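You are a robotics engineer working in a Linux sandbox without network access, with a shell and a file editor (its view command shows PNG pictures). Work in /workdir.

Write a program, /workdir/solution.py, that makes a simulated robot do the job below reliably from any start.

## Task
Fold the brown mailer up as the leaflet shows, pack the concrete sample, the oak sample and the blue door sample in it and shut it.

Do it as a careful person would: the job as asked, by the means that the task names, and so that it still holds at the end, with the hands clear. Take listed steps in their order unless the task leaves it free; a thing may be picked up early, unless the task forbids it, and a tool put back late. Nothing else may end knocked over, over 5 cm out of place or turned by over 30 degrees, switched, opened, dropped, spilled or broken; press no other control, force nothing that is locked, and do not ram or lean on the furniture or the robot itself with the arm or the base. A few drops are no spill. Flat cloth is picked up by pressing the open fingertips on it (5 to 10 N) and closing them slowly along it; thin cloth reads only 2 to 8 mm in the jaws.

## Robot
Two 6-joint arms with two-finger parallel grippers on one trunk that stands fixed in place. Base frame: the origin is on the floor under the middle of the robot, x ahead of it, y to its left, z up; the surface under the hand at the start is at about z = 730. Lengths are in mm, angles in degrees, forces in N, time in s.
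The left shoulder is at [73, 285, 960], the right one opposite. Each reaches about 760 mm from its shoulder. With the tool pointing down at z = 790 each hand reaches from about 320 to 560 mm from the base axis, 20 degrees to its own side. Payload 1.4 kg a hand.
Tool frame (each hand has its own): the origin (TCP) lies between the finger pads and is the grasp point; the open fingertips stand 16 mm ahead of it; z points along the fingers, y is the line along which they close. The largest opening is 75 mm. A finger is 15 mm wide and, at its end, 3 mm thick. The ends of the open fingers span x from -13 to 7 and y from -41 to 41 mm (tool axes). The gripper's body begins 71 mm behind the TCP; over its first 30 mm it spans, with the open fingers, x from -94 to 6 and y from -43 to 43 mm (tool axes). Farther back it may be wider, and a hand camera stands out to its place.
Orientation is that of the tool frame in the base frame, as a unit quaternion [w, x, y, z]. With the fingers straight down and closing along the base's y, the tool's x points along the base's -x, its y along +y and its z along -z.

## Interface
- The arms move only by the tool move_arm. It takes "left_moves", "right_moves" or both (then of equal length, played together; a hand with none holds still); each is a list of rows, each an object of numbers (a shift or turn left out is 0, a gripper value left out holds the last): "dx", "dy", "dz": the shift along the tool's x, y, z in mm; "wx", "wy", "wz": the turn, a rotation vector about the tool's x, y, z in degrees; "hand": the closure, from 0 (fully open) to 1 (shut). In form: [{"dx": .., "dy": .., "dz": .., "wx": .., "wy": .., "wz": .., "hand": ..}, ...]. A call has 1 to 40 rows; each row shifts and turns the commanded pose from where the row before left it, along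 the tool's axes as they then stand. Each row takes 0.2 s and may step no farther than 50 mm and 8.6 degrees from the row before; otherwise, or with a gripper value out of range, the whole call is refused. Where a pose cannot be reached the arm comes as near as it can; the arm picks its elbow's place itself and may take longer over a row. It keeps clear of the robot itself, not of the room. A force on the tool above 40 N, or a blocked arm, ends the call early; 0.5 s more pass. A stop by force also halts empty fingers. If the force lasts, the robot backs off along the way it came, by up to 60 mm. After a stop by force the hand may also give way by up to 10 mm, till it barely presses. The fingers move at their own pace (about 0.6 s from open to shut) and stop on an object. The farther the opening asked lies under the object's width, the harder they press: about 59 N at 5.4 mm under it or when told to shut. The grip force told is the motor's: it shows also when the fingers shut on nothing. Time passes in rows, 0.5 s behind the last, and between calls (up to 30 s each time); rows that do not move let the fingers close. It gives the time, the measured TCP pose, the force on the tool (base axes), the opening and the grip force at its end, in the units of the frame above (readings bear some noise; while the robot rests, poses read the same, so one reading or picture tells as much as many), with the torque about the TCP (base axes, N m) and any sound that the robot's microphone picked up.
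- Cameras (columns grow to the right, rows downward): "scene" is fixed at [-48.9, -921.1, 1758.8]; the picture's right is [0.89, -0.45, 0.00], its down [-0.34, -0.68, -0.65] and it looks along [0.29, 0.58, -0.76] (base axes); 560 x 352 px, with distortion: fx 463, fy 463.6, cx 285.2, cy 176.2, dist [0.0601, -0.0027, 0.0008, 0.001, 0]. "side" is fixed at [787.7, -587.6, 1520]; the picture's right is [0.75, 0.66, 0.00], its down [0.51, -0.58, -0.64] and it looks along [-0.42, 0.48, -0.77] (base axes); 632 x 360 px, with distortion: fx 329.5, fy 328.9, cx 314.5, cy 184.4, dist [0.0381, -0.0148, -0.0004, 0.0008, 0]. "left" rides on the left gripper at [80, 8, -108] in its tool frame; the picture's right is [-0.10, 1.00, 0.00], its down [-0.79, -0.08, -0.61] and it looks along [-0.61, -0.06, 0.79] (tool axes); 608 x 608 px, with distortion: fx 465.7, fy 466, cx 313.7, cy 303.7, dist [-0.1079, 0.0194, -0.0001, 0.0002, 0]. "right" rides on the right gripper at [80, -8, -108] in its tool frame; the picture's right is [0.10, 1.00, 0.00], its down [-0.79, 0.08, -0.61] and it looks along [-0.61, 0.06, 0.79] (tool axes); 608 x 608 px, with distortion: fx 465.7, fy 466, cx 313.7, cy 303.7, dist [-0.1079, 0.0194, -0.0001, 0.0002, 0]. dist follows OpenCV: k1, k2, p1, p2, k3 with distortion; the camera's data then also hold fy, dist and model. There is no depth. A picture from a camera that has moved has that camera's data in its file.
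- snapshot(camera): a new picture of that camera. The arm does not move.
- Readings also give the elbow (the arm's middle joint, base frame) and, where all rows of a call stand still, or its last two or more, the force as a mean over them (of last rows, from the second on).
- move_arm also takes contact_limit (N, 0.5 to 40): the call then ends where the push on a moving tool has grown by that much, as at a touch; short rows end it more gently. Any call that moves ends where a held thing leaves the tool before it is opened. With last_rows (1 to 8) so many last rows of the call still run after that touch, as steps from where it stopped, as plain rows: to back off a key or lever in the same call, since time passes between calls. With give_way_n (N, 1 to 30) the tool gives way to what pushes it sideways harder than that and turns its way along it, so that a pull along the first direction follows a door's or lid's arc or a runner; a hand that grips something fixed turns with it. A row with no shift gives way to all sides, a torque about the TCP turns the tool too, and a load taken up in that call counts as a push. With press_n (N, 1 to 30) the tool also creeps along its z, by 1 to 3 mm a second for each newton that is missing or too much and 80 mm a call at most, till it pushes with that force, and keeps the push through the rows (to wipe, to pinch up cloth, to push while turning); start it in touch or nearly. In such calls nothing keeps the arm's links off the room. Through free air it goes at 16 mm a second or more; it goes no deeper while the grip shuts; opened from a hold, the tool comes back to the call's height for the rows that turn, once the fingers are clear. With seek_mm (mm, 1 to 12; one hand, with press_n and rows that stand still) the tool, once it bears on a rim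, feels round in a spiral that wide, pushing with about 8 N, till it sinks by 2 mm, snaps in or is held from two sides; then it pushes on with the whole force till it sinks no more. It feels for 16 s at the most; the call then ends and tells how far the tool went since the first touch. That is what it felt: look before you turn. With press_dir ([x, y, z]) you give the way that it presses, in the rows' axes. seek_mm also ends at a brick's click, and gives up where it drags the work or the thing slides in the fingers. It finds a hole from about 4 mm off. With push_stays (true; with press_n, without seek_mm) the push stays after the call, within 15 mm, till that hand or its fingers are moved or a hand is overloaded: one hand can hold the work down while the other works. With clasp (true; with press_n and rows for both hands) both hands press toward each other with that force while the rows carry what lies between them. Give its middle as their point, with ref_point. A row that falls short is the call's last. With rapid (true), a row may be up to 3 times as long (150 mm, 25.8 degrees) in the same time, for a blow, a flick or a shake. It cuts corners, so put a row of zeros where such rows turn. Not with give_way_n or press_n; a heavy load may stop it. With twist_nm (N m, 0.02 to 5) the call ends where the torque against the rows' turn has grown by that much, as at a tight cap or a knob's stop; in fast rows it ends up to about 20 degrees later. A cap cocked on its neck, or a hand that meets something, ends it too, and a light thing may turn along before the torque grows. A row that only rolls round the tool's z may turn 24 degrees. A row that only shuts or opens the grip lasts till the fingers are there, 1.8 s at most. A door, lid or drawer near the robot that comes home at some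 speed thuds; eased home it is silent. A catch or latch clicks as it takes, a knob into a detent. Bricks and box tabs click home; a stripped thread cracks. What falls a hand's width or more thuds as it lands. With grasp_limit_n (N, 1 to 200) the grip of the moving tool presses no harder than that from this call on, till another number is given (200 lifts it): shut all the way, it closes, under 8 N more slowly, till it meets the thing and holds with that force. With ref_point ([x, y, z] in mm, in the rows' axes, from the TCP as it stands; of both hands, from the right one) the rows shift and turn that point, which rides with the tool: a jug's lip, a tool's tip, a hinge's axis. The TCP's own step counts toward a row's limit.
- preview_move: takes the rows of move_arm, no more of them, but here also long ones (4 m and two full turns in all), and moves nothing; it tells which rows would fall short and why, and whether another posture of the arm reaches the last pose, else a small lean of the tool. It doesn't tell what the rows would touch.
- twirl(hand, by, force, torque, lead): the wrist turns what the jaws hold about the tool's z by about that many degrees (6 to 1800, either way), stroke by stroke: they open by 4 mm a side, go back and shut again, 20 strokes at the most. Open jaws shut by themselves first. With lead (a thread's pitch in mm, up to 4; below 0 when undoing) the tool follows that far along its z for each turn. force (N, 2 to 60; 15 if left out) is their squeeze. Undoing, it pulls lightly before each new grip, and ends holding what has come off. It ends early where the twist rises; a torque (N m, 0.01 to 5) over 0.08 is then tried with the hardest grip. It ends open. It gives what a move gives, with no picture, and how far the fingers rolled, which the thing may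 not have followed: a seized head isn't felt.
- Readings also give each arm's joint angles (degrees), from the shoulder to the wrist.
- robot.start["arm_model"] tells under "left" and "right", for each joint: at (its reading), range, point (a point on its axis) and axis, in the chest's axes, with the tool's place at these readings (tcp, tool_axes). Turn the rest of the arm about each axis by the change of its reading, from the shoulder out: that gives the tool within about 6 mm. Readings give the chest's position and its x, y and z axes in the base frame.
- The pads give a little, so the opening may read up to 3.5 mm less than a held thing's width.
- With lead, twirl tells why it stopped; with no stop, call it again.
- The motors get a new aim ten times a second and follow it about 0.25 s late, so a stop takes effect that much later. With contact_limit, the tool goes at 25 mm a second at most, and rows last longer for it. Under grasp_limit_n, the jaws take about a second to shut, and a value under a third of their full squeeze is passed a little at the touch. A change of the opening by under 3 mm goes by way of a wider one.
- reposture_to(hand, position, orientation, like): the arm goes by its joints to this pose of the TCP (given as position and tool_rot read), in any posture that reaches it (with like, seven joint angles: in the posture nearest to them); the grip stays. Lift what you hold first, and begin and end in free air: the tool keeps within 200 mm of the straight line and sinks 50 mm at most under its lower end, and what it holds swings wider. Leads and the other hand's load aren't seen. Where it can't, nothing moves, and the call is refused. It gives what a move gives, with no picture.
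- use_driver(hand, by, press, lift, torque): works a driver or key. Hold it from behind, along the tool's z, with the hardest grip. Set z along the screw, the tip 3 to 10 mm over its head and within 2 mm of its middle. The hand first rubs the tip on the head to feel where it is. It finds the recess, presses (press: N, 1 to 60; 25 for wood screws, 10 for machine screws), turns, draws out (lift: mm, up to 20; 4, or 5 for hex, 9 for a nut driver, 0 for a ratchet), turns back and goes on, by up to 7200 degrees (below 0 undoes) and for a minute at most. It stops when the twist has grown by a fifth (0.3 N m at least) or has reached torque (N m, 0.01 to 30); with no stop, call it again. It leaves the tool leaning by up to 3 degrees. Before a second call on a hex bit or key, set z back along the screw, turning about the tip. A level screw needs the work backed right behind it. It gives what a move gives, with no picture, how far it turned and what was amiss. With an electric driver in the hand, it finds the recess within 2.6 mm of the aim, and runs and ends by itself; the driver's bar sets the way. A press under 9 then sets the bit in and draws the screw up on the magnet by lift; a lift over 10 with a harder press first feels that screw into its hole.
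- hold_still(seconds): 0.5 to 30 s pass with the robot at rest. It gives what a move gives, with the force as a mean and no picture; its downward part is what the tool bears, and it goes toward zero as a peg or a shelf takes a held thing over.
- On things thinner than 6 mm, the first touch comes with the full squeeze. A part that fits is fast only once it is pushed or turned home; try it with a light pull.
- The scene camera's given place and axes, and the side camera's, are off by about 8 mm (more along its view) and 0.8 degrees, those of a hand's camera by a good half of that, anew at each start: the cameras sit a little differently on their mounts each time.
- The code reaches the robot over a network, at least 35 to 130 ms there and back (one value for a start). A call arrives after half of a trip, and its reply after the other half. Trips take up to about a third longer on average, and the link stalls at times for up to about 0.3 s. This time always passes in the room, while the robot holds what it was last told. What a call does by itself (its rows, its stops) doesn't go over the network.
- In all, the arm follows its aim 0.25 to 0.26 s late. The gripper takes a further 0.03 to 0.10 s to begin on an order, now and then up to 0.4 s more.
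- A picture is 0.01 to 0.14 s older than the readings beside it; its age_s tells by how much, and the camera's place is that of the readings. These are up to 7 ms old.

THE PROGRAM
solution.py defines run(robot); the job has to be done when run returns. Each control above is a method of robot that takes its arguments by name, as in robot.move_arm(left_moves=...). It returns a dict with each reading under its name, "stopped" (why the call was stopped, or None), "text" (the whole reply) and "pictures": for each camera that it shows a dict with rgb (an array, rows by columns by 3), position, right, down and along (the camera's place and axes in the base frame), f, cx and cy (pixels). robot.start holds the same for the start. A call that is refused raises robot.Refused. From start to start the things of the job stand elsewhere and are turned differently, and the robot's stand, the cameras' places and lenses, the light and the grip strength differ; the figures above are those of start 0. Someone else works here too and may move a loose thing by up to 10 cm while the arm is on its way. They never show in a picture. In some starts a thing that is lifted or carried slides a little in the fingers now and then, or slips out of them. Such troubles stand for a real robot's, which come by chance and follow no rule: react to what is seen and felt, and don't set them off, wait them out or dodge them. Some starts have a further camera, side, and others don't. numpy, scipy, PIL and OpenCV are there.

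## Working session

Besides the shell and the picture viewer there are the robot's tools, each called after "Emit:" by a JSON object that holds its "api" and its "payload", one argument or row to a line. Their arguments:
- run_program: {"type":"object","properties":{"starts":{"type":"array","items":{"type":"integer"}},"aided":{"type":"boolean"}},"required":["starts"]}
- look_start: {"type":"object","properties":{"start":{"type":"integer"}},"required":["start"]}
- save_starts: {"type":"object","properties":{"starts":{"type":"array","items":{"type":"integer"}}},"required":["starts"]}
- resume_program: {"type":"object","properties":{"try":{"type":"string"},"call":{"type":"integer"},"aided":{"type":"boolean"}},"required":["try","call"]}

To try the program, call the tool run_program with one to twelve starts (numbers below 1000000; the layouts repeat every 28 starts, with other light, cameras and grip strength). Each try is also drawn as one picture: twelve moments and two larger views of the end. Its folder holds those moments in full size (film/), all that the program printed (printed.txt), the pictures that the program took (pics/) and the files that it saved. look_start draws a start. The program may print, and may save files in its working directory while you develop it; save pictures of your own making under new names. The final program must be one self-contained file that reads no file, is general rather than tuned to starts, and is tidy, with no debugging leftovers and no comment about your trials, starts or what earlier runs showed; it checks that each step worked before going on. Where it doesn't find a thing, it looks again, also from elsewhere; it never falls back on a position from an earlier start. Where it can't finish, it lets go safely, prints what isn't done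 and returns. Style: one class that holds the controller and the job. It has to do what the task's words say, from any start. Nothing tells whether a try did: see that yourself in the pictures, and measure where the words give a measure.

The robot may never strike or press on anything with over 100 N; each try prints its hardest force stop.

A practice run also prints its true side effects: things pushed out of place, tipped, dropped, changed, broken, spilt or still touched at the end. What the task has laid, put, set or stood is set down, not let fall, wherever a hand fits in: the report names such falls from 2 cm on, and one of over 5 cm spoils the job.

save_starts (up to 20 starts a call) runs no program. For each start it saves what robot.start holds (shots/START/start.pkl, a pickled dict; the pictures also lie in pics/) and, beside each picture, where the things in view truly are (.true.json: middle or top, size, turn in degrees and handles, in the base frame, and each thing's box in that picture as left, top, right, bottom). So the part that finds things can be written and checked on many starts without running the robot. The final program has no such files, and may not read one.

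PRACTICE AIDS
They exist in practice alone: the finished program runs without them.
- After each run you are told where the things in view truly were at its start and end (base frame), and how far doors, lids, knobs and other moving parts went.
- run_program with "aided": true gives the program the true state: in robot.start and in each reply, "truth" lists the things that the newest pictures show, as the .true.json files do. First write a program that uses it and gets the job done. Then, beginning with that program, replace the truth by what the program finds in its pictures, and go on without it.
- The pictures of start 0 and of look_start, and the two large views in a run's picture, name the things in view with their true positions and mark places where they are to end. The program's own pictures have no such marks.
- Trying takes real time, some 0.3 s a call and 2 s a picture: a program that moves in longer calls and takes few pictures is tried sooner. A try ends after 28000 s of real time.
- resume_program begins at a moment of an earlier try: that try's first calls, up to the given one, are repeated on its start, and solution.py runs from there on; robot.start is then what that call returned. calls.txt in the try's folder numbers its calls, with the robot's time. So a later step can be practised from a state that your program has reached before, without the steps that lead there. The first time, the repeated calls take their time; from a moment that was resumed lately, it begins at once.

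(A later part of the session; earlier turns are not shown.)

```bash
cd /workdir/dev; cat ctl.py
```

```text
class Setback(Exception):
    """A move or a step did not go as planned."""


class MailerJob:
    """Poses are the fingertips' place and the tool's axes, with the force to push with. Boxes are x, y, heading."""

    def __init__(self, robot):
        self.robot = robot
        self.now = dict(robot.start)
        chest = np.array(robot.start["chest position"])
        self.arms = {h: make_arm(robot.start["arm_model"][h], chest) for h in HANDS}
        self.command = {h: self.read_pose(h) for h in HANDS}
        self.aim = {h: self.joints(h) for h in HANDS}
        self.strain = {h: np.zeros(6) for h in HANDS}
        self.push = {h: NO_PUSH for h in HANDS}
        self.opening = {h: OPEN for h in HANDS}
        self.lookouts = {h: self.gaze(h, *LOOKOUTS[h], rolls=(0,)) for h in HANDS}
        self.sights, self.blank_poses = [], []
        self.box = np.zeros(3)
        self.folds = self.former = {name: 0.0 for name in PANELS if name != "floor"}
        self.backdrop = {h: 0 for h in HANDS}
        self.samples, self.packed = {}, []
        self.free = np.zeros(MAP.shape[:2])

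    # ---- readings
    def joints(self, hand):
        return np.array(self.now[hand + "_joint angles"])[JOINTS]

    def read_pose(self, hand):
        return np.array(self.now[hand + "_position"], float), from_quat(self.now[hand + "_tool_rot"])

    def tip_at(self, hand, q):
        tcp, tool = true_forward(self.arms[hand], q)[:2]
        return tcp + tool @ TIP, tool, NO_PUSH

    def tip_pose(self, hand):
        return self.tip_at(hand, self.aim[hand] - self.strain[hand])

    def picture(self, camera):
        reply = self.robot.snapshot(camera=camera)
        self.now.update(reply)
        return read_colours(make_camera(reply["pictures"][camera]))

    def true_camera(self, hand, q, cam, error):
        read, read_axes = forward(self.arms[hand], q)[:2]
        true, true_axes = true_forward(self.arms[hand], q, error)[:2]
        return dict(cam, at=true + true_axes @ (read_axes.T @ (cam["at"] - read) + error[9:12]),
                    axes=true_axes @ from_rotvec(error[6:9]) @ read_axes.T @ cam["axes"])

    def view(self, hand):
        cam = self.picture(hand)
        return self.true_camera(hand, self.joints(hand), cam, self.arms[hand]["error"])

    # ---- motion
    def play(self, paths, openings=None, carrying=False, **options):
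        """Send one row for each joint posture in the paths."""
        count, first = max(len(path) for path in paths.values()), 0
        while first < count:
            rows = {hand: [] for hand in paths}
            for i in range(first, min(first + 40, count)):
                for hand, path in paths.items():
                    self.aim[hand] = path[min(i, len(path) - 1)]
                    tcp, tool = forward(self.arms[hand], self.aim[hand])[:2]
                    last, last_tool = self.command[hand]
                    step = np.r_[last_tool.T @ (tcp - last), to_rotvec(last_tool.T @ tool)]
                    rows[hand].append(dict(zip(("dx", "dy", "dz", "wx", "wy", "wz"), map(float, step))))
                    self.command[hand] = tcp, tool
                    if openings is not None:
                        self.opening[hand] = float(np.take(openings, i, mode="clip"))
                        rows[hand][-1]["hand"] = 1 - self.opening[hand] / OPEN
            try:
                self.now.update(self.robot.move_arm(**{h + "_moves": r for h, r in rows.items()}, **options))
                stop = self.now["stopped"] or "a pose was out of reach" * ("out of reach" in self.now["text"])
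            except self.robot.Refused as refusal:
                stop = str(refusal)
            row = re.search(r"row (\d+)", stop)
            if "left the tool" in stop and row and not carrying:
                first += max(int(row.group(1)), 1)
                for hand, path in paths.items():
                    self.synchronise(hand, path[min(first, len(path)) - 1])
            elif stop:
                for hand in paths:
                    self.strain[hand], self.push[hand] = np.zeros(6), NO_PUSH
                    self.synchronise(hand, self.joints(hand))
                raise Setback(stop)
            else:
                first += 40

    def synchronise(self, hand, q):
        """Make the commanded pose known exactly, by a move to a posture or to a pose a little higher."""
        arm = self.arms[hand]
        here, tool = forward(arm, q)[:2]
        self.aim[hand], self.command[hand] = q, (here, tool)
        turn = np.roll(Rotation.from_matrix(tool).as_quat(), 1).tolist()
        for tcp in (here, here + [0, 0, 8], here + [12, 0, 12], here - 25 * tool[:, 2]):
            like = inverse(arm, tcp, tool, q, forward)[0]
            try:
                self.now.update(self.robot.reposture_to(hand=hand, position=tcp.tolist(), orientation=turn,
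                                                        like=np.insert(like, 2, 0).tolist()))
            except self.robot.Refused:
                continue
            self.aim[hand], self.command[hand] = like, (tcp, tool)
            return

    def wait(self, seconds):
        self.now.update(self.robot.hold_still(seconds=seconds))

    def solve(self, hand, pose, seed=None):
        arm = self.arms[hand]
        return inverse(arm, pose[0] - pose[1] @ TIP, pose[1], arm["at"] if seed is None else seed)

    def ease(self, hand, pose):
        """How far a pose stays from the joints' limits and from the robot itself, in degrees or mm."""
        arm = self.arms[hand]
        q, miss = self.solve(hand, pose)
        return min(np.abs(arm["range"] - q[:, None]).min(), q[2] - 25, own_gaps(*arm_balls(arm, q)).min()) - miss

    def joint_path(self, hand, start, goal, step=40.0, turn=7.5):
        poses = [forward(self.arms[hand], q)[:2] for q in np.linspace(start, goal, 9)]
        need = max(max(np.linalg.norm(a[0] - b[0]) / step, np.linalg.norm(to_rotvec(a[1].T @ b[1])) / turn)
                   for a, b in zip(poses, poses[1:]))
        return list(np.linspace(start, goal, int(8 * need) + 2)[1:])

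    def tip_path(self, hand, way, step=30.0):
        """Joint postures that carry the fingertips straight through poses. The soft joints are strained to push."""
        arm, q = self.arms[hand], self.aim[hand]
        rest, path = q - self.strain[hand], []
        for (tip, tool, push), (next_tip, next_tool, next_push) in zip([(*self.tip_pose(hand)[:2], self.push[hand]), *way], way):
            spin = to_rotvec(tool.T @ next_tool)
            count = int(max(np.linalg.norm(next_tip - tip) / step, np.linalg.norm(spin) / 7,
                            np.linalg.norm(next_push - push) / 4) * 0.999) + 1
            for u in np.arange(1, count + 1) / count:
                place = tip + (next_tip - tip) * u
                rest, miss = self.solve(hand, (place, tool @ from_rotvec(spin * u)), rest)
                if miss > 3: self.log("MISS", hand, np.round(place), round(miss, 1), np.round(rest))  # dev
                points, axes = true_forward(arm, rest)[2:]
                torque = cross(axes, place - points) @ (push + (next_push - push) * u) / 1000
                self.strain[hand] = torque * (SOFTNESS + arm["error"][18:24])
                path += self.joint_path(hand, q, rest + self.strain[hand], 48.0, 8.3)
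                q = path[-1]
        self.aim[hand], self.push[hand] = q, way[-1][2]
        return path

    def stroke(self, hand, way, opening=None, step=12.0, **options):
        self.play({hand: self.tip_path(hand, way, step)}, opening, **options)

    def glide(self, hand, knots, step=9.0):
        """Pass through poses while the jaws go to the openings given with them, by steps of more than 3 mm."""
        path, openings = [], [self.opening[hand]]
        for pose, opening in knots:
            part = self.tip_path(hand, [pose], step)
            stages = np.clip(int(abs(opening - openings[-1]) / 3.3), 1, len(part))
            share = np.ceil(np.arange(1, len(part) + 1) * stages / len(part)) / stages
            openings += list(np.clip(openings[-1] + (opening - openings[-1]) * share, SHUT, OPEN))
            path += part
        self.play({hand: path}, openings[1:])

    def route(self, hand, goal):
        """Joint postures that lead to a posture, clear of the card, the robot and what stands round the work."""
        arm, start, other = self.arms[hand], self.aim[hand], OTHER[hand]
        card = np.vstack([placed(COVER, self.box, folds) for folds in (self.folds, self.former)])
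        things = np.vstack([np.c_[card, np.zeros(len(card))][card[:, 2] > TABLE + 6],
                            np.vstack(arm_balls(self.arms[other], self.aim[other] - self.strain[other])) + [0, 0, 0, 45]])
        low, high = arm["range"][:, 0] + [5, 5, 32, 5, 10, 5], arm["range"][:, 1] - [5, 5, 10, 5, 10, 5]

        def room(q):
            fingers, fore, upper = arm_balls(arm, q)
            x, y, z, radius = np.vstack([fingers, fore]).T
            return np.r_[gaps(np.c_[x, y, z, radius], things), own_gaps(fingers, fore, upper), z - radius - TABLE - 18,
                         np.maximum(z - 960, np.minimum(250 - y, 640 - x)) - radius]

        def judge(vias):
            knots, crowding, length = [start, *vias, goal], 0.0, 0.0
            for a, b in zip(knots, knots[1:]):
                span = np.abs((b - a) * [1.5, 1.5, 1.3, 1, 0.7, 0.4]).max()
                length += np.linalg.norm(b - a)
                for q in np.linspace(b, a, int(span / 5) + 1, endpoint=False):
                    crowding += np.maximum(wanted - room(q), 0).max() ** 2
            return crowding + 0.1 * length, crowding, vias

        def higher(q, by):
            tcp, tool = true_forward(arm, q)[:2]
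            return np.clip(inverse(arm, tcp + by * EZ, tool, q, steps=8)[0], low, high)

        wanted = np.minimum(np.minimum(room(start), room(goal)) - 2, 20)
        cost, crowding, vias = judge([])
        if crowding > 15:
            cost, crowding, vias = min((judge([higher(start, a), higher(goal, b)])
                                        for a, b in ((60, 60), (160, 60), (60, 160), (200, 200))), key=lambda v: v[0])
        chance = np.random.default_rng(0)
        for _ in range(250):
            if crowding <= 15:
                break
            shake = chance.normal(0, chance.choice([3, 8, 20]), (2, 6)) * (chance.random((2, 1)) < 0.7)
            trial = judge(list(np.clip(vias + shake, low, high)))
            if trial[0] < cost:
                cost, crowding, vias = trial
        if crowding > 15: self.log("CROWDED", hand, round(crowding))  # dev
        knots = [start, *vias, goal]
        return [q for a, b in zip(knots, knots[1:]) for q in self.joint_path(hand, a, b)]

    def fly(self, hand, pose, opening):
        goal, miss = self.solve(hand, pose)
        if miss > 3: self.log("MISS fly", hand, np.round(pose[0]), round(miss, 1), np.round(goal))  # dev
        self.play({hand: self.route(hand, goal)}, opening)

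    def watch_from(self, hand, q):
        """Go to a posture, and open the jaws at the end so that the camera sees between them."""
        if np.abs(self.aim[hand] - q).max() > 0.5:
            path = self.route(hand, q) + [q]
            self.play({hand: path}, [self.opening[hand]] * (len(path) - 4) + [OPEN])

    def park(self, hands=HANDS):
        for hand in sorted(hands, key=lambda hand: -self.tip_pose(hand)[0][2]):
            self.watch_from(hand, self.lookouts[hand])

    def lift_off(self, hands, by=70.0):
        self.play({h: self.tip_path(h, [backed(self.tip_pose(h), back) for back in (0, 8, by)]) for h in hands})

    def let_go(self, hand, opening=30.0):
        self.stroke(hand, [self.tip_pose(hand)])
        self.stroke(hand, [self.tip_pose(hand)], opening, grasp_limit_n=200)
        self.lift_off([hand], 95)

    def gaze(self, hand, eye, target, rolls=(0, 45, -45, 90, -90, 135, -135)):
        """A posture that puts a hand's camera at a place and lets it see a place on the table."""
        sight = unit(np.r_[target, TABLE] - eye)
        tools = [tool_axes(sight, EZ) @ rot(EZ, 180 + roll) @ rot(EY, 22) for roll in rolls]
        poses = [(eye + tool @ (TIP - CAMERA), tool) for tool in tools]
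        return self.solve(hand, max(poses, key=lambda pose: min(self.ease(hand, pose), 15)))[0]

    # ---- calibration
    def sight(self, hand):
        """Note where a hand's camera stands to the flat blank, and fit the arms' errors anew."""
        cam = self.picture(hand)
        q, before = self.joints(hand), [self.arms[h]["error"] for h in HANDS]
        seen, information, agree = place_camera(self.true_camera(hand, q, cam, self.arms[hand]["error"]),
                                                self.blank_poses[-1], (5.0, 40.0))
        self.log("sight", hand, agree)  # dev
        if agree < 60:
            return
        turn, shift = box_frame(self.blank_poses[-1])
        both = np.kron(np.eye(2), turn)
        points, axes = forward(self.arms[hand], q)[2:]
        jitter = 0.06 * np.vstack([axes.T, np.radians(cross(axes, cam["at"] - points)).T])
        noise = 0.8 * np.linalg.inv(information + 1e-4 * np.eye(6)) + jitter @ jitter.T
        self.sights.append(dict(hand=hand, q=q, cam=dict(at=cam["at"], axes=cam["axes"]), pose=len(self.blank_poses) - 1,
                                at=turn.T @ (seen["at"] - shift), axes=turn.T @ seen["axes"],
                                whiten=np.linalg.inv(np.linalg.cholesky(both.T @ noise @ both))))
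        self.calibrate()

    def sight_miss(self, sight, x):
        cam = self.true_camera(sight["hand"], sight["q"], sight["cam"], x[:24])
        turn, shift = box_frame(x[24:])
        return sight["whiten"] @ np.r_[to_rotvec(turn.T @ cam["axes"] @ sight["axes"].T),
                                       turn.T @ (cam["at"] - shift) - sight["at"]]

    def calibrate(self):
        """Fit both arms' errors and the blank's poses to all sights so far."""
        x = np.r_[self.arms["left"]["error"], self.arms["right"]["error"], np.ravel(self.blank_poses)]
        mean = np.r_[ERROR_MEAN, ERROR_MEAN, np.ravel(self.blank_poses)]
        weight = 1 / np.r_[ERROR_SPREAD, ERROR_SPREAD, np.tile([50, 50, 20], len(self.blank_poses))] ** 2
        for trusted in (np.inf, 6.0, 6.0):
            terms = [(np.arange(24) + 24 * i, lambda e, arm=self.arms[h]: (true_forward(arm, arm["at"], e)[0] - arm["tcp"]) / 4)
                     for i, h in enumerate(HANDS)]
            terms += [(np.r_[np.arange(24) + 24 * HANDS.index(s["hand"]), 48 + 3 * s["pose"] + np.arange(3)],
                       lambda y, s=s: self.sight_miss(s, y)) for s in self.sights]
            normal, pull, misses = np.diag(weight), weight * (x - mean), []
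            for used, miss in terms:
                error, jac = jacobian(miss, x[used])
                misses.append(np.linalg.norm(error) + 1e-9)
                trust = min(1.0, trusted / misses[-1]) ** 2
                normal[np.ix_(used, used)] += trust * jac.T @ jac
                pull[used] += trust * jac.T @ error
            x = x - np.linalg.solve(normal, pull)
        self.arms["left"]["error"], self.arms["right"]["error"] = x[:24], x[24:48]
        self.blank_poses = list(x[48:].reshape(-1, 3))
        self.box = self.blank_poses[-1]
        self.misses = misses  # dev

    def sight_posture(self, hand, roll, chance):
        """A posture like those of the work, from which the camera sees much of the blank's rim."""
        turn, shift = box_frame(self.box)
        for _ in range(400):
            tip = chance.uniform((280, -330, 785), (520, 60, 885))
            out = tip - self.arms[hand]["point"][0]
            tool = (rot(EZ, np.degrees(np.arctan2(out[1], out[0]))) @ rot(EY, chance.uniform(-45, 10))
                    @ rot(EX, chance.uniform(-30, 30)) @ leaning(0, 0, 180 + roll))
            x, y, z = ((RIM @ turn.T + shift - tip) @ tool + TIP - CAMERA).T
            shown = (-x > 0.12 * z) & (-x < 1.2 * z) & (np.abs(y) < 0.5 * np.hypot(x, z))
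            if shown.sum() > 130 and self.ease(hand, (tip, tool)) > 8:
                return self.solve(hand, (tip, tool))[0]
        return self.lookouts[hand]

    def take_sights(self, rolls):
        """Sight the blank from many postures. If it has moved meanwhile, do so again."""
        chance = np.random.default_rng(len(self.sights))
        for _ in range(3):
            kept = len(self.sights), len(self.blank_poses), [self.arms[h]["error"] for h in HANDS]
            self.blank_poses.append(self.box)
            for hand in HANDS:
                self.sight(hand)
            for hand in HANDS:
                for roll in rolls:
                    self.watch_from(hand, self.sight_posture(hand, roll, chance))
                    self.sight(hand)
                self.park([hand])
            self.blank_poses.append(self.box)
            for hand in HANDS:
                self.sight(hand)
            counts = [sum(s["hand"] == h for s in self.sights[kept[0]:]) for h in HANDS]
            self.log("sights", counts, np.array(self.misses), *self.blank_poses)  # dev
            if np.linalg.norm(self.blank_poses[-1] - self.blank_poses[-2]) < 6 and min(counts) >= len(rolls):
                return
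            del self.sights[kept[0]:], self.blank_poses[kept[1]:]
            self.arms["left"]["error"], self.arms["right"]["error"] = kept[2]
            self.find_blank()
        raise Setback("the hands' cameras could not be placed on the blank")

    # ---- looking
    def find_blank(self):
        bias = -9.0 * (np.linalg.norm(MAP - (400, -150), axis=2) > 400)
        for extra in (None, *SEARCH_VIEWS):
            if extra:
                self.watch_from("left", self.gaze("left", *extra))
            cams = [self.view("left"), self.view("right"), self.picture("scene")]
            self.park()
            self.box, shows = max((search_blank([cam], np.arange(-180, 180, 5), bias) for cam in cams), key=lambda f: f[1])
            self.log("blank", self.box, round(shows, 2))  # dev
            if shows > 0.8:
                return
        raise Setback("the flat mailer is not in sight")

    def note_backdrop(self):
        """Note what else looks like card from the lookouts."""
        for hand in HANDS:
            cam = self.view(hand)
            beside = 1 - grow(box_mask(cam, placed(OUTLINES, self.box, self.folds)), 14)
            self.backdrop[hand] = grow((cam["card"] > 0.4) * beside, 5)

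    def look(self, hoped=None):
        """Go to the lookouts and fit the box to the pictures. Creases that were just worked start from hoped angles."""
        hoped = hoped or {}
        self.former, self.folds = self.folds, {**self.folds, **hoped}
        self.park()
        cams = [self.view(hand) for hand in HANDS]
        cams = [dict(cam, card=cam["card"] * (1 - self.backdrop[hand]), doubt=0.15) for hand, cam in zip(HANDS, cams)]
        self.keep(cams, hoped)  # dev
        pose, folds = rough_box(cams, self.box, self.folds, {name: self.former[name] for name in hoped})
        self.box, self.folds, agree = fine_box(cams, pose, folds, hoped)
        self.former = self.folds
        self.compare(agree, hoped)  # dev
```

```bash
cd /workdir/dev; sed -n 1,330p job.py
```

```text
    # ---- steps that are checked
    def achieve(self, what, done, step, hoped=None, tries=3):
        """Do a step and look at the box, till the step is seen to be done."""
        for _ in range(tries):
            if done():
                return
            self.log("STEP", what)  # dev
            try:
                step()
            except Setback as trouble:
                print(f"While I tried to {what}: {trouble}")
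                self.withdraw()
            self.look(hoped)
        if not done():
            raise Setback(f"I could not {what}")

    def withdraw(self):
        """Let go of the card and back both hands out."""
        for hand in HANDS:
            if self.tip_pose(hand)[0][2] < TABLE + 290:
                with suppress(Setback):
                    self.let_go(hand, max(self.opening[hand], 12.0))

    def box_at(self, station):
        off = self.box - STATIONS[station]
        return np.linalg.norm(off[:2]) < 16 and abs(wrap(off[2])) < 5

    def bring_to(self, station):
        move, tries = (self.carry, 3) if self.folds["front"] > 55 else (self.slide_blank, 9)
        self.achieve("move the mailer", lambda: self.box_at(station), lambda: move(np.array(STATIONS[station], float)),
                     tries=tries)

    # ---- strokes in the box's frame
    def at(self, point, lean, push=NO_PUSH, pad=NO_PUSH):
        turn, shift = box_frame(self.box)
        tool = turn @ leaning(*lean)
        return turn @ point + shift - tool @ pad, tool, turn @ push

    def upright(self, hand, point):
        """An orientation that reaches a point well: leaning outward the farther away it is."""
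        out = point[:2] - self.arms[hand]["point"][0][:2]
        tilt = np.radians(np.clip((np.linalg.norm(out) - 370) / 6.5, 0, 50))
        return tool_axes([*(unit(out) * np.sin(tilt)), -np.cos(tilt)], [*-out, 0])

    def press_on(self, poses, force, above=60.0):
        """Put shut fingertips on places and press."""
        for hand, pose in poses.items():
            self.fly(hand, backed(pose, above), SHUT)
        self.play({h: self.tip_path(h, [backed(pose, 10)]) + self.tip_path(h, [backed(pose, 0), (*pose[:2], -force * EZ)], 6)
                   for h, pose in poses.items()})

    def hold(self, hand, xy, lean, above=60.0):
        self.press_on({hand: self.at([*xy, CARD + 2], lean)}, 22.0, above)

    def drag(self, tracks, force=6.0):
        """Press fingertips on a thing and slide it along their tracks of places and orientations."""
        self.press_on({hand: track[0] for hand, track in tracks.items()}, force)
        paths = {}
        for hand, track in tracks.items():
            track = [*track, (track[-1][0] + 9 * unit(track[-1][0] - track[-2][0] + 1e-6), track[-1][1])]
            way = [(b, tool, force * (0.4 * unit(b - a + 1e-6) - EZ)) for (a, _), (b, tool) in zip(track, track[1:])]
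            paths[hand] = self.tip_path(hand, way + [(*track[-1], -force * EZ)], 40)
        self.play(paths)
        self.lift_off(tracks, 50)

    def follow(self, hand, knots, step=12.0):
        """Carry the shut fingertips over places on panels: (panel, place, crease angles, lean)."""
        self.stroke(hand, [self.at(face_point(*knot), knot[3]) for knot in knots], SHUT, step)

    # ---- moving the mailer
    def slide_blank(self, goal):
        """Slide the flat blank's middle to its place, then turn it there, as far as the hands reach in one go.

        The fingertips creep over the card, so they go farther than the blank is to."""
        def path(shift, spin, count):
            return [np.r_[(start + shift * u - rot(EZ, self.box[2] + spin * u) @ BLANK_MIDDLE)[:2], self.box[2] + spin * u]
                    for u in np.linspace(0, 1, count)]

        start, end = (box_frame(pose)[0] @ BLANK_MIDDLE + box_frame(pose)[1] for pose in (self.box, goal))
        spin = wrap(goal[2] - self.box[2]) * (np.linalg.norm(end - start) < 45)
        count = int(max(np.linalg.norm(end - start) / 10, abs(spin) / 2.2)) + 3
        poses = path(1.2 * (end - start), 1.35 * spin + np.clip(spin, -3, 3), count)
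        tracks = np.array([PRESS_SPOTS @ turn.T + shift for turn, shift in map(box_frame, poses)])
        ease = {}
        for hand in HANDS:
            reach = np.linalg.norm(tracks[..., :2] - self.arms[hand]["point"][0][:2], axis=2)
            ease[hand] = np.minimum.accumulate(np.minimum(np.minimum(600 - reach, reach - 240), tracks[..., 0] - 290))
        apart = tracks[:, :, None, :2] - tracks[:, None, :, :2]
        both = np.minimum(np.minimum(ease["left"][:, :, None], ease["right"][:, None]),
                          np.minimum.accumulate(np.minimum(apart[..., 1] - 110, np.linalg.norm(apart, axis=3) - 190)))
        steps = int((both.max((1, 2)) > 0).sum())
        if steps >= 3:
            spots = dict(zip(HANDS, np.unravel_index(both[steps - 1].argmax(), both.shape[1:])))
        else:
            hand, steps = max(HANDS, key=lambda hand: SIGN[hand] * start[1]), count
            off_middle = np.linalg.norm(PRESS_SPOTS - BLANK_MIDDLE, axis=1)
            spots = {hand: np.argmax(5 * np.minimum(ease[hand][-1], 0) - off_middle)}
        self.log("slide", self.box, steps, count, [PRESS_SPOTS[i] for i in spots.values()])  # dev
        self.drag({hand: [(point, self.upright(hand, point)) for point in tracks[:steps, i]] for hand, i in spots.items()})
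        self.box = path(end - start, spin, count)[steps - 1]

    def carry(self, goal):
        """Draw the box to a pose by its front wall."""
        turn, shift = panel_frames(dict(front=87))["front"]
        tip, tool = turn @ [-104, -28, HINGE_Z] + shift, tool_axes(turn @ rot(EZ, 22) @ EX, -EY)

        def pose(box):
            turn, shift = box_frame(box)
            return turn @ tip + shift, turn @ tool, NO_PUSH

        start = np.r_[self.box[:2], goal[2] + wrap(self.box[2] - goal[2])]
        self.fly("right", backed(pose(start), 75), 49.0)
        self.stroke("right", [pose(start)], step=20)
        self.stroke("right", [pose(start)], SHUT)
        self.stroke("right", [raised(pose(box), 1.5) for box in np.linspace(start, goal, 12)] + [pose(goal)] * 2, step=15)
        self.box = goal
        self.stroke("right", [pose(goal)], 49.0)
        self.lift_off(["right"])

    # ---- folding the tray
    def peel(self, hand, hinge, outward, length, start, camera, force, sideways=0.0):
        """Raise a flap by the friction of one open finger's pad against its edge, and ease it back.

        The second finger stays low and keeps the panel behind the crease down. The other hand holds the blank
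        and pushes back."""
        hinge, outward, holder = np.array([*hinge, 2.0]), np.array([*outward, 0.0]), OTHER[hand]
        held, weight = self.tip_pose(holder)[:2], self.push[holder]
        start, top = max(start, 0), 41.0
        lower = min(length * np.sin(np.radians(start)), 5.0)

        def pose(angle, push, beyond=0.0, above=0.0, up=0.0):
            radial = outward * np.cos(np.radians(angle)) + EZ * np.sin(np.radians(angle))
            tilt = np.degrees(np.arcsin((7 - 0.88 * length * radial[2]) / OPEN))
            lean = (*(-tilt * outward + sideways * cross(EZ, outward))[:2], camera)
            tool = leaning(*lean)
            pad = np.array([2 - np.clip(30 * tool[2, 0], -4.5, 4.5), OPEN / 2 * np.sign(tool[:, 1] @ outward), -lower])
            return self.at(hinge + (length + beyond) * radial + above * EZ, lean, up * EZ - push * radial, pad)

        def braced(way, step):
            paths = {hand: [], holder: []}
            for knot in way:
                path, before = self.tip_path(hand, [knot], step), self.aim[holder]
                after = self.tip_path(holder, [(*held, weight - 0.4 * knot[2] * [1, 1, 0])])[-1]
                paths[hand] += path
                paths[holder] += list(np.linspace(before, after, len(path) + 1)[1:])
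            self.play(paths)

        down = 4.0 if start < 5 else 0.0
        self.fly(hand, pose(start, 0, 10, 50), OPEN)
        self.stroke(hand, [pose(start, 0, 5, 7)], step=25)
        braced([pose(start, 0, 4, -1), pose(start, 0, 4, -1.5, -down), pose(start, force / 2, 0, -1.5, -down),
                pose(start, force, 0, -1.5, -down * 0.75)], 3)
        braced([pose(angle, force, up=2) for angle in np.linspace(start, top, 6)[1:]], 4)
        braced([pose(top * 0.75, force * 0.8), pose(top / 2, force * 0.6), pose(top / 2, 0, 3)], 6)
        self.stroke(hand, [pose(top / 2, 0, 14), pose(top / 2, 0, 20, 40)], step=20)
        self.lift_off([holder])

    def slip_under(self, hand, edge, outward, lean):
        """Bring the shut fingertips, just over the table, under a flap's raised edge."""
        edge, outward = np.array([*edge, -(TIP_CORNERS @ leaning(*lean).T)[:, 2].min()]), np.array([*outward, 0.0])
        self.fly(hand, self.at(edge + 30 * outward + 45 * EZ, lean), SHUT)
        self.stroke(hand, [self.at(edge + 14 * outward + 8 * EZ, lean)], step=20)
        self.stroke(hand, [self.at(edge + 8 * outward + EZ, lean), self.at(edge - 12 * outward + EZ, lean)], step=6)

    def peel_tuck(self):
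        self.bring_to("flat")
        self.hold("left", (-10, 0), (40, 20, 270))
        self.peel("right", (254, 30), (1, 0), 65.7, self.folds["tuck"], 270, 12)

    def peel_front(self):
        self.bring_to("flat")
        self.hold("right", (30, -45), (-40, 15, 255))
        self.peel("left", (-61.5, -45), (-1, 0), 72.8, self.folds["front"], 270, 15, -22)

    def edge_height(self, side):
        return panel_point(side + " inner", [0, 252.9 * SIGN[side], 0], self.folds)[2]

    def peel_side(self, side):
        self.bring_to("sides")
        y, start = SIGN[side], np.degrees(np.arcsin(np.clip(self.edge_height(side) / 73.1, 0, 0.5)))
        self.hold(OTHER[side], (-25, -150 * y), (10, 10 * y, 180 - 20 * y))
        self.peel(side, (-26, 179.8 * y), (0, y), 73.1, start, 180, 13, -14 * y)

    def raise_front(self):
        def knots(*rows):
            return [("front", (-121, -45), dict(front=angle), (lean, 5, 270)) for angle, lean in rows]

        self.achieve("lift the front wall's edge", lambda: self.folds["front"] > 11.5, self.peel_front, {"front": 14}, 5)
        self.bring_to("flat")
        self.hold("right", (30, -45), (-40, 15, 255))
        self.slip_under("left", (-132, -45), (-1, 0), (48, 5, 270))
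        self.follow("left", knots((30, 48), (50, 48), (70, 48), (90, 48), (110, 45), (125, 42), (140, 42), (148, 42)))
        self.stroke("left", [self.at(face_point(*knots((148, 42))[0]), (42, 5, 270), 10 * unit([1, 0, -1.4]))])
        self.wait(DWELL)
        self.follow("left", knots((125, 42), (105, 45), (85, 45), (60, 45)))
        self.lift_off(HANDS)

    def raise_back(self):
        """Lead the tuck flap up and over, which raises the lid and the back wall."""
        def knots(*rows):
            return [("tuck", (298, -35), dict(back=back, lid=lid, tuck=tuck), lean) for back, lid, tuck, lean in rows]

        low, middle, high = (-42, 38, 245), (-32, 30, 250), (-20, 18, 255)
        self.bring_to("back")
        self.hold("left", (-30, 215), (53, 10, 255), 45)
        self.slip_under("right", (317, -35), (1, 0), low)
        self.follow("right", knots((3, 3, 26, low), (22, 14, 25, low), (40, 16, 24, middle), (60, 17, 24, middle),
                                   *((angle, 17, 24, high) for angle in (78, 94, 108)),
                                   *((angle, 18, 24, high) for angle in (120, 135, 143))), 18)
        self.wait(DWELL)
        self.follow("right", knots((135, 12, 18, high), (120, 10, 17, high), (105, 8, 17, high), (95, 6, 17, high),
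                                   (80, 3, 17, high), (64, 0, 17, middle)), 25)
        self.lift_off(["left"], 45)

    def fold_ear(self, station, side, wall):
        self.bring_to(station)
        ear, y = f"{side} {wall} ear", SIGN[side]
        self.hold(OTHER[side], (-5, -150 * y), (5, 10 * y, 180 - (30 if station == "left back ear" and y < 0 else 60) * y))
        leans, place = EAR_LEANS[ear], (85.5 if wall == "back" else -85.5, 146 * y)
        sweep = [(min(self.folds[ear], 0), self.folds[wall]), *EAR_SWEEP[1:]]
        knots = [(ear, place, {ear: angle, wall: given}, lean) for (angle, given), lean in zip(sweep, leans)]
        ready = face_point(*knots[0], gap=9)
        self.fly(side, self.at(ready + [0, 45 * y, 30], leans[0]), SHUT)
        self.stroke(side, [self.at(ready + [0, 25 * y, 5], leans[0]), self.at(ready, leans[0])])
        self.follow(side, knots)
        self.wait(DWELL)
        self.follow(side, knots[-2:3:-1])
        self.stroke(side, [self.at(face_point(*knots[4], gap=12), leans[4])])
        self.lift_off(HANDS)

    def grip_ear(self, side):
        """Pinch a back ear, and with it stand the back wall upright and press the box down."""
        ear, wall = side + " back ear", self.folds["back"]

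        def pose(angle, push=NO_PUSH):
            return self.at(panel_point(ear, [101, 133 * SIGN[side], HINGE_Z], {"back": angle, ear: 90}), (angle - 42, 0, 180), push)

        self.fly(side, backed(pose(wall), 80), 52.0)
        self.stroke(side, [pose(wall)], step=20)
        self.stroke(side, [pose(wall)], SHUT)
        self.stroke(side, [pose(angle) for angle in np.linspace(wall, 86, 5)] + [pose(87, -22 * EZ)])

    def tip_lid_back(self, hand):
        """Bend the lid back a little, out of the hands' way."""
        def pose(angle, gap=0.0):
            return self.at(panel_point("lid", [202, 35 * SIGN[hand], 6 + gap], dict(back=89, lid=angle)), (62, -5 * SIGN[hand], 180))

        self.fly(hand, pose(12, 45), SHUT)
        self.stroke(hand, [pose(12), pose(-10), pose(-36)])
        self.wait(2)
        self.stroke(hand, [pose(-10), pose(0, 45)], step=20)

    def fork(self, side, outer, top, inner, reach, force, x, lean, tilt, outside):
        """The pose in which the leading finger's tip lies on an inner wall while the other finger trails outside."""
        y = SIGN[side]
        lean = (lean, -y * tilt, 180)
        folds = {side + " outer": outer, side + " top": top, side + " inner": inner}
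        touch = face_point(side + " inner", (x, (183.3 + reach) * y), folds, lean, gap=-1.0)
        across = leaning(*lean)[:, 1]
        opening = max(outside - touch[1] * y, 0) / across[1]
        push = force * panel_frames(folds)[side + " inner"][0][:, 2]
        return self.at(touch + across * y * opening / 2, lean, push), opening

    def astride(self, side, z, force=0.0):
        return self.at([10, 99.5 * SIGN[side], z], (40, 0, 180), -force * EZ)

    def brace(self, side):
        """Hold the box down by a finished side wall."""
        self.fly(side, backed(self.astride(side, 21), 105), 36.0)
        self.stroke(side, [self.astride(side, 21)], step=20, grasp_limit_n=22)
        self.stroke(side, [self.astride(side, 21)] * 4, SHUT)
        self.stroke(side, [self.astride(side, 20, 16)])

    def rolled(self, side):
        return self.folds[side + " outer"] > 80 and self.folds[side + " top"] + self.folds[side + " inner"] > 160

    def roll_side(self, side):
        """Raise a side wall and roll it over the ears. Squeeze it, then ease the grip so that its tabs drop in."""
        self.loosen_side(side)
        self.bring_to("sides")
        y, holder = SIGN[side], OTHER[side]
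        if self.rolled(holder):
            self.brace(holder)
        else:
            self.grip_ear(holder)
        if self.folds["lid"] > -3:
            self.tip_lid_back(side)
        self.slip_under(side, (0, 249 * y), (0, y), (20, -48 * y, 180))
        self.glide(side, [self.fork(side, *row) for row in ROLL_SWEEP], 6)
        self.stroke(side, [self.astride(side, 26)], step=6)
        self.stroke(side, [self.astride(side, 26)], SHUT)
        self.stroke(side, [self.astride(side, 20, 3)] * 4, SHUT, grasp_limit_n=5)
        self.stroke(side, [self.astride(side, 20)] * 4, 11.0)
        self.let_go(holder)
        self.let_go(side)

    def loosen_side(self, side):
        self.achieve(f"lift the {side} side's edge", lambda: self.edge_height(side) > 13.5, lambda: self.peel_side(side),
                     {side + " inner": 12}, 5)

    def fold_tray(self):
        self.bring_to("flat")
        self.take_sights((-60, 0, 60))
        self.note_backdrop()
        self.mark("flat")  # dev
        self.achieve("lift the tuck flap's edge", lambda: self.folds["tuck"] > 11.5, self.peel_tuck, {"tuck": 15}, 5)
        self.achieve("raise the front wall", lambda: self.folds["front"] > 60, self.raise_front, {"front": 72})
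        self.mark("front")  # dev
        self.achieve("raise the back wall", lambda: self.folds["back"] > 60, self.raise_back, {"back": 79, "lid": 9})
        self.mark("walls")  # dev
        for station, side, wall in (("right back ear", "right", "back"), ("right back ear", "left", "front"),
                                    ("left back ear", "right", "front"), ("left back ear", "left", "back")):
            ear = f"{side} {wall} ear"
            self.achieve(f"fold the {ear} in", lambda: self.folds[ear] > 60, lambda: self.fold_ear(station, side, wall),
                         {ear: 88, wall: 72})
        self.mark("ears")  # dev
        for side in HANDS:
            self.loosen_side(side)
        self.mark("peeled")  # dev
        for side in ("right", "left"):
            hoped = {side + " outer": 90, side + " top": 83, side + " inner": 97, "front": 86, "back": 87, "lid": -8,
                     side + " front ear": 90, side + " back ear": 90}
            self.achieve(f"roll the {side} side wall", lambda: self.rolled(side), lambda: self.roll_side(side), hoped)
            self.mark(side)  # dev

    # ---- the samples
    def find_samples(self):
        """Find the samples that are not packed yet, and chart where the mat is free."""
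        allowed = (np.linalg.norm(MAP - self.arms["left"]["point"][0][:2], axis=2) < 760) & (MAP[..., 0] > 150)
```

```bash
cd /workdir/dev; sed -n 331,620p job.py
```

```text
        cams, names = [self.view("right")], [name for name in SLOTS if name not in self.packed]
        for count, view in enumerate(BENCH_VIEWS + SEARCH_VIEWS, 1):
            self.watch_from("left", self.gaze("left", *view))
            cams.append(self.view("left"))
            if count < len(BENCH_VIEWS):
                continue
            found = {name: search_sample(cams, SAMPLE_COLOURS[name], (self.box, self.folds), allowed) for name in names}
            self.keep_samples(cams, found)  # dev
            if all(places and places[0][1] > 0.6 for places in found.values()):
                break
        missing = [name for name, places in found.items() if not places or places[0][1] < 0.35]
        if missing:
            raise Setback(f"the {missing[0]} sample is not in sight")
        self.samples = {name: places[0][0] for name, places in found.items()}
        self.free = np.max([chart(cam, cam["mat"]) for cam in cams], 0) > 0.5
        for place in self.samples.values():
            self.free |= footprint(place, (12, 12))

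    def clutter(self, name, place, grown):
        """How many of the map's cells round a place for a sample are taken by other things."""
        taken = ~self.free & ~footprint(self.samples[name], (20, 20))
        for other in self.samples.keys() - {name}:
            taken |= footprint(self.samples[other], (0, 0))
        return int(taken[footprint(place, grown)].sum())

    def cramped(self, name):
        return self.clutter(name, self.samples[name], (-20, 12)) > 2

    def best_style(self, place, leans=(PACKING_LEAN, 14, 0, 42), tilts=(0, -9, 9)):
        """The way to grasp a sample that leaves the arm the most ease, and that ease."""
        best = (-np.inf, None)
        for style in [(end, lean, tilt) for tilt in tilts for lean in leans for end in (0, 180)]:
            pose = grasp_pose(place, style)
            best = max(best, (min(self.ease("left", pose), self.ease("left", raised(pose, 50))), style))
            if best[0] > 8:
                break
        return best

    def packing_style(self, place):
        return self.best_style(place, (PACKING_LEAN,), (0,))

    def free_spot(self, name, style):
        """A free place beside the work from which a sample can go into the box."""
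        base = self.arms["left"]["point"][0]
        spots = [np.array([x, y, np.degrees(np.arctan2(y - base[1], x - base[0])) - style[0]])
                 for x in range(300, 590, 12) for y in range(130, 350, 10)]
        spots = sorted((spot for spot in spots if room_to_work(spot) > 4), key=lambda spot: room_to_work(spot) + 0.2 * spot[0])
        return next((spot for spot in spots if self.clutter(name, spot, (12, 26)) < 3 and self.packing_style(spot)[0] > 6
                     and self.ease("left", grasp_pose(spot, style)) > 3), None)

    def close_look(self, name, pose):
        """Measure a sample from just behind the pose that grasps it."""
        self.fly("left", backed(pose, 90), 69.0)
        cam, before = self.view("left"), self.samples[name]
        self.samples[name], shows = fit_sample([cam], SAMPLE_COLOURS[name], (self.box, self.folds), before)
        self.log_sample(name, shows, cam)  # dev
        if shows < 0.45 or np.linalg.norm((self.samples[name] - before)[:2]) > 25:
            raise Setback(f"the {name} sample is not where it was")

    def holds_sample(self):
        return self.opening["left"] == SHUT and 40 < self.now["left_grip_width"] < 54

    def set_sample_down(self, pose):
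        self.stroke("left", [raised(pose, 12)], step=20, carrying=True)
        self.stroke("left", [pose, (*pose[:2], -2 * EZ)], step=5, carrying=True)
        if not self.holds_sample():
            raise Setback("the sample slipped out")
        self.stroke("left", [pose] * 2, 52.0)

    def transfer(self, name, style, goal, above):
        """Pick a sample up and set it down at a pose, by way of poses above. If that fails, put it back."""
        self.close_look(name, grasp_pose(self.samples[name], style))
        pose = grasp_pose(self.samples[name], style)
        self.stroke("left", [raised(pose, 24)], step=25)
        self.stroke("left", [pose], step=8, grasp_limit_n=200)
        self.stroke("left", [pose], SHUT)
        if not self.holds_sample():
            raise Setback(f"the fingers missed the {name} sample")
        way = [raised(pose, 40), *above]
        try:
            self.stroke("left", way, step=25, carrying=True)
            self.set_sample_down(goal)
        except Setback:
            if self.holds_sample():
                here = self.tip_pose("left")
                nearest = np.argmin([np.linalg.norm((knot[0] - here[0])[:2]) for knot in way])
                self.stroke("left", [raised(here, max(way[nearest][0][2] - here[0][2], 0)), *way[nearest::-1]], step=25)
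                self.set_sample_down(pose)
            raise

    def nudge(self, name):
        """Slide a sample with the fingertips to where the hand can grasp it."""
        place = self.samples[name]

        def promise(shift):
            clutter = self.clutter(name, place + shift / 2, (2, 2)) + self.clutter(name, place + shift, (6, 20))
            return min(self.best_style(place + shift, tilts=(0,))[0], 8) - clutter / 2 - np.linalg.norm(shift) / 100

        shift = max((rot(EZ, bearing) @ [length, 0, 0] for length in (55, 110) for bearing in range(0, 360, 30)), key=promise)
        points = np.linspace([*place[:2], TABLE + 18], [*(place + shift)[:2], TABLE + 18], 8) + 8 * unit(shift)
        tools = [self.upright("left", points[0]), *(leaning(-22, y, camera) for y in (-20, 0) for camera in (90, 270))]
        tool = max(tools, key=lambda tool: min(6, *(self.ease("left", (points[i], tool)) for i in (0, -1))))
        self.log("nudge", name, place, shift, [self.ease("left", (points[i], tool)) for i in (0, -1)])  # dev
        self.drag({"left": [(point, tool) for point in points]}, 5.0)
        self.samples[name] = place + shift

    def set_aside(self, name):
        """Move a sample to a free spot, or else nearer to the hand. Tells whether it was moved."""
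        ease, style = self.best_style(self.samples[name])
        if ease < 2 or self.cramped(name):
            self.nudge(name)
            self.find_samples()
            return True
        spot = self.free_spot(name, style)
        self.log("aside", name, self.samples[name], round(ease), style, spot)  # dev
        if spot is None:
            return False
        goal = grasp_pose(spot, style)
        self.transfer(name, style, goal, [raised(goal, 40)])
        self.samples[name] = spot
        self.stroke("left", [raised(goal, 30)], step=15)
        self.close_look(name, goal)
        return True

    def despite_trouble(self, what, step, tries):
        """Repeat a step with the samples till it tells that it is done. After a setback, find them again."""
        for _ in range(tries):
            try:
                if step():
                    return
            except Setback as trouble:
                print(f"While I tried to {what}: {trouble}")
                if not self.holds_sample() and self.tip_pose("left")[0][2] < TABLE + 90:
                    with suppress(Setback):
                        self.stroke("left", [self.tip_pose("left")], max(self.opening["left"], 52.0))
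                        self.stroke("left", [raised(self.tip_pose("left"), 100)], step=20)
                self.look()
                self.find_samples()
        raise Setback(f"I could not {what}")

    def clear_one(self):
        """Set aside one sample that lies in the blank's way or cannot be grasped for packing. Tells if none is left."""
        awkward = [name for name, place in self.samples.items() if room_to_work(place) < -6 or self.packing_style(place)[0] < 3]
        return not any(map(self.set_aside, sorted(awkward, key=lambda name: -self.best_style(self.samples[name])[0])))

    def pack_one(self, name):
        self.bring_to("packing")
        ease, style = self.packing_style(self.samples[name])
        if ease < 1 or self.cramped(name):
            self.set_aside(name)
            return False
        turn, shift = box_frame(self.box)
        beside, goal = (grasp_pose([*(turn @ point + shift)[:2], self.box[2]], (0, PACKING_LEAN, 0), TABLE + CARD)
                        for point in ([-25, 225, 0], [-4, SLOTS[name], 0]))
        self.transfer(name, style, goal, [raised(beside, 45), raised(beside, 112), raised(goal, 112)])
        self.packed.append(name)
        del self.samples[name]
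        self.stroke("left", [raised(goal, 30), raised(goal, 110)], step=20)
        return True

    def spread(self):
        """Part the two samples in the box with the backs of the fingers."""
        pose = self.at([-1, 0, 11], (PACKING_LEAN, 0, 180))
        self.stroke("left", [raised(pose, 100)], 7.5, step=20)
        self.stroke("left", [raised(pose, 20), pose], step=15)
        self.glide("left", [(pose, width) for width in (25, 35, 43, 49, 55)])
        self.stroke("left", [pose], 37.0)
        self.stroke("left", [raised(pose, 110)], step=25)

    def pack(self):
        self.bring_to("packing")
        self.find_samples()
        for name in SLOTS:
            if len(self.packed) == 2:
                self.spread()
            self.despite_trouble(f"pack the {name} sample", lambda: self.pack_one(name), 6)
            self.keep_inside()  # dev
        self.look()
        self.mark("packed")  # dev

    # ---- shutting
    def tuck_grip(self, hand, lid, lean, back=0.0, behind=0.0, force=0.0):
        """The pose in which the jaws hold the tuck flap, with the lid and the flap at these angles from upright."""
        point = panel_point("tuck", [290 + back, 64 * SIGN[hand], HINGE_Z - behind], dict(back=88, lid=lid + 2, tuck=lean - lid))
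        return self.at(point, (lean, 0, 180 - 90 * SIGN[hand]), -force * EZ)

    def grip_tuck(self, hand):
        """Pinch the tuck flap, which holds the lid and presses the box down."""
        self.bring_to("packing")
        lid = self.folds["back"] + self.folds["lid"] - 90
        behind = 33 * np.sin(np.radians(26 - lid - self.folds["tuck"]))
        self.fly(hand, self.tuck_grip(hand, lid, 26, 55, behind), OPEN)
        self.stroke(hand, [self.tuck_grip(hand, lid, 26, 0, behind)], step=15)
        self.glide(hand, [(self.tuck_grip(hand, lid, 26), 14)], 4)
        self.stroke(hand, [self.tuck_grip(hand, lid, 26)], SHUT)
        self.stroke(hand, [self.tuck_grip(hand, lid, 26, force=6), self.tuck_grip(hand, -14, 26, force=8)])

    def fold_wing(self, side):
        self.grip_tuck(OTHER[side])
        y, wing = SIGN[side], side + " wing"
        knots = [(wing, (202, (92.5 + reach) * y), {"back": 88, "lid": -12, wing: angle}, (x, across * y, 180 + 60 * y))
                 for angle, reach, x, across in WING_SWEEP]
        ready = face_point(*knots[0], gap=18)
        self.fly(side, self.at(ready + [0, 40 * y, 20], knots[0][3]), SHUT)
        self.stroke(side, [self.at(ready, knots[0][3])])
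        self.follow(side, knots)
        self.stroke(side, [self.at(face_point(*knots[-1]), knots[-1][3], 3 * EX)])
        self.follow(side, knots[-2:2:-1])
        self.lift_off([side])
        self.let_go(OTHER[side])

    def bend_tuck(self):
        """Crease the tuck flap forward, and leave the lid leaning forward."""
        self.grip_tuck("left")
        self.stroke("left", [self.tuck_grip("left", -18, 50, force=3), self.tuck_grip("left", -26, 76)])
        self.wait(3)
        self.stroke("left", [self.tuck_grip("left", -12, 56, force=3), self.tuck_grip("left", 24, 78, force=5)])
        self.wait(2)
        self.stroke("left", [self.tuck_grip("left", 8, 62, force=2)])
        self.let_go("left")

    def clasp_lid(self, lid, tuck, reach, lean, slack, force=0.0):
        """The pose in which one fingertip lies on the tuck flap while the other trails over the lid."""
        folds = dict(back=89, lid=lid, tuck=tuck)
        across, normal = rot(EY, -lean) @ EX, panel_frames(folds)["lid"][0][:, 2]
        touch, crease = panel_point("tuck", [254 + reach, 0, 0], folds), panel_point("lid", [254, 0, 0], folds)
        opening = min(max(((crease - touch) @ normal + slack) / (across @ normal), (crease - touch) @ across + slack), OPEN)
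        return self.at(touch + across * opening / 2, (lean, 0, 270), force * unit([1, 0, -1])), opening

    def shut_lid(self):
        """Steer the tuck flap inside the front wall and press the lid down, while the left hand backs the box up."""
        def behind(gap):
            return self.at(face_point("back", (82, 28), dict(back=90), (-10, -62, 180), gap), (-10, -62, 180))

        def on_lid(lid, force=0.0):
            return self.at(panel_point("lid", [192, 0, 0], dict(back=89, lid=lid)) - 39 * EX, (0, 0, 270), -force * EZ)

        self.bring_to("packing")
        lid, tuck = self.folds["back"] + self.folds["lid"] - 89, self.folds["tuck"]
        self.fly("left", raised(behind(25), 40), SHUT)
        self.stroke("left", [behind(12), behind(-2)], step=6)
        start, opening = self.clasp_lid(lid, tuck, 44, 26, 25)
        self.fly("right", raised(start, 35), opening)
        self.stroke("right", [raised(start, 8), start])
        self.glide("right", [self.clasp_lid(*row) for row in LID_SWEEP if row[0] > min(lid, 50)], 6)
        self.glide("right", [(on_lid(81, 4), OPEN)], 4)
        self.stroke("right", [on_lid(90, 4), on_lid(91, 12)], step=6)
        self.wait(DWELL)
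        self.stroke("right", [on_lid(88), raised(on_lid(90), 60)])
        self.lift_off(["left"])

    def shut(self):
        for side in HANDS:
            wing = side + " wing"
            self.achieve(f"fold the {wing} in", lambda: self.folds[wing] > 70, lambda: self.fold_wing(side),
                         {wing: 90, "lid": -8, "tuck": 25})
        self.mark("wings")  # dev
        self.achieve("bend the tuck flap", lambda: self.folds["tuck"] > 38, self.bend_tuck, {"tuck": 49, "lid": 10})
        self.mark("bent")  # dev
        self.achieve("shut the lid", lambda: self.folds["back"] + self.folds["lid"] > 170, self.shut_lid, {"lid": 90, "tuck": 88})

    # ---- the job
    def prepare(self):
        for hand in HANDS:
            self.synchronise(hand, self.joints(hand))
        self.park()
        self.find_blank()
        self.take_sights((-85, -45, 0, 45, 85))
        self.mark("sighted")  # dev
        self.find_samples()
        self.despite_trouble("move the samples out of the blank's way", self.clear_one, 12)
        self.look()
        self.mark("cleared")  # dev

    def work(self):
        stages = [(self.prepare, None), (self.fold_tray, "folding the mailer"), (self.pack, "packing the samples"),
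                  (self.shut, "shutting the mailer")]
        for index, (stage, _) in enumerate(stages):
            try:
                stage()
            except Setback as reason:
                print(f"Stopped: {reason}. Not done: {', '.join(name for _, name in stages[index:] if name)}.")
                self.withdraw()
                with suppress(Setback):
                    self.park()
                return
        print("The mailer is folded, packed and shut.")
```

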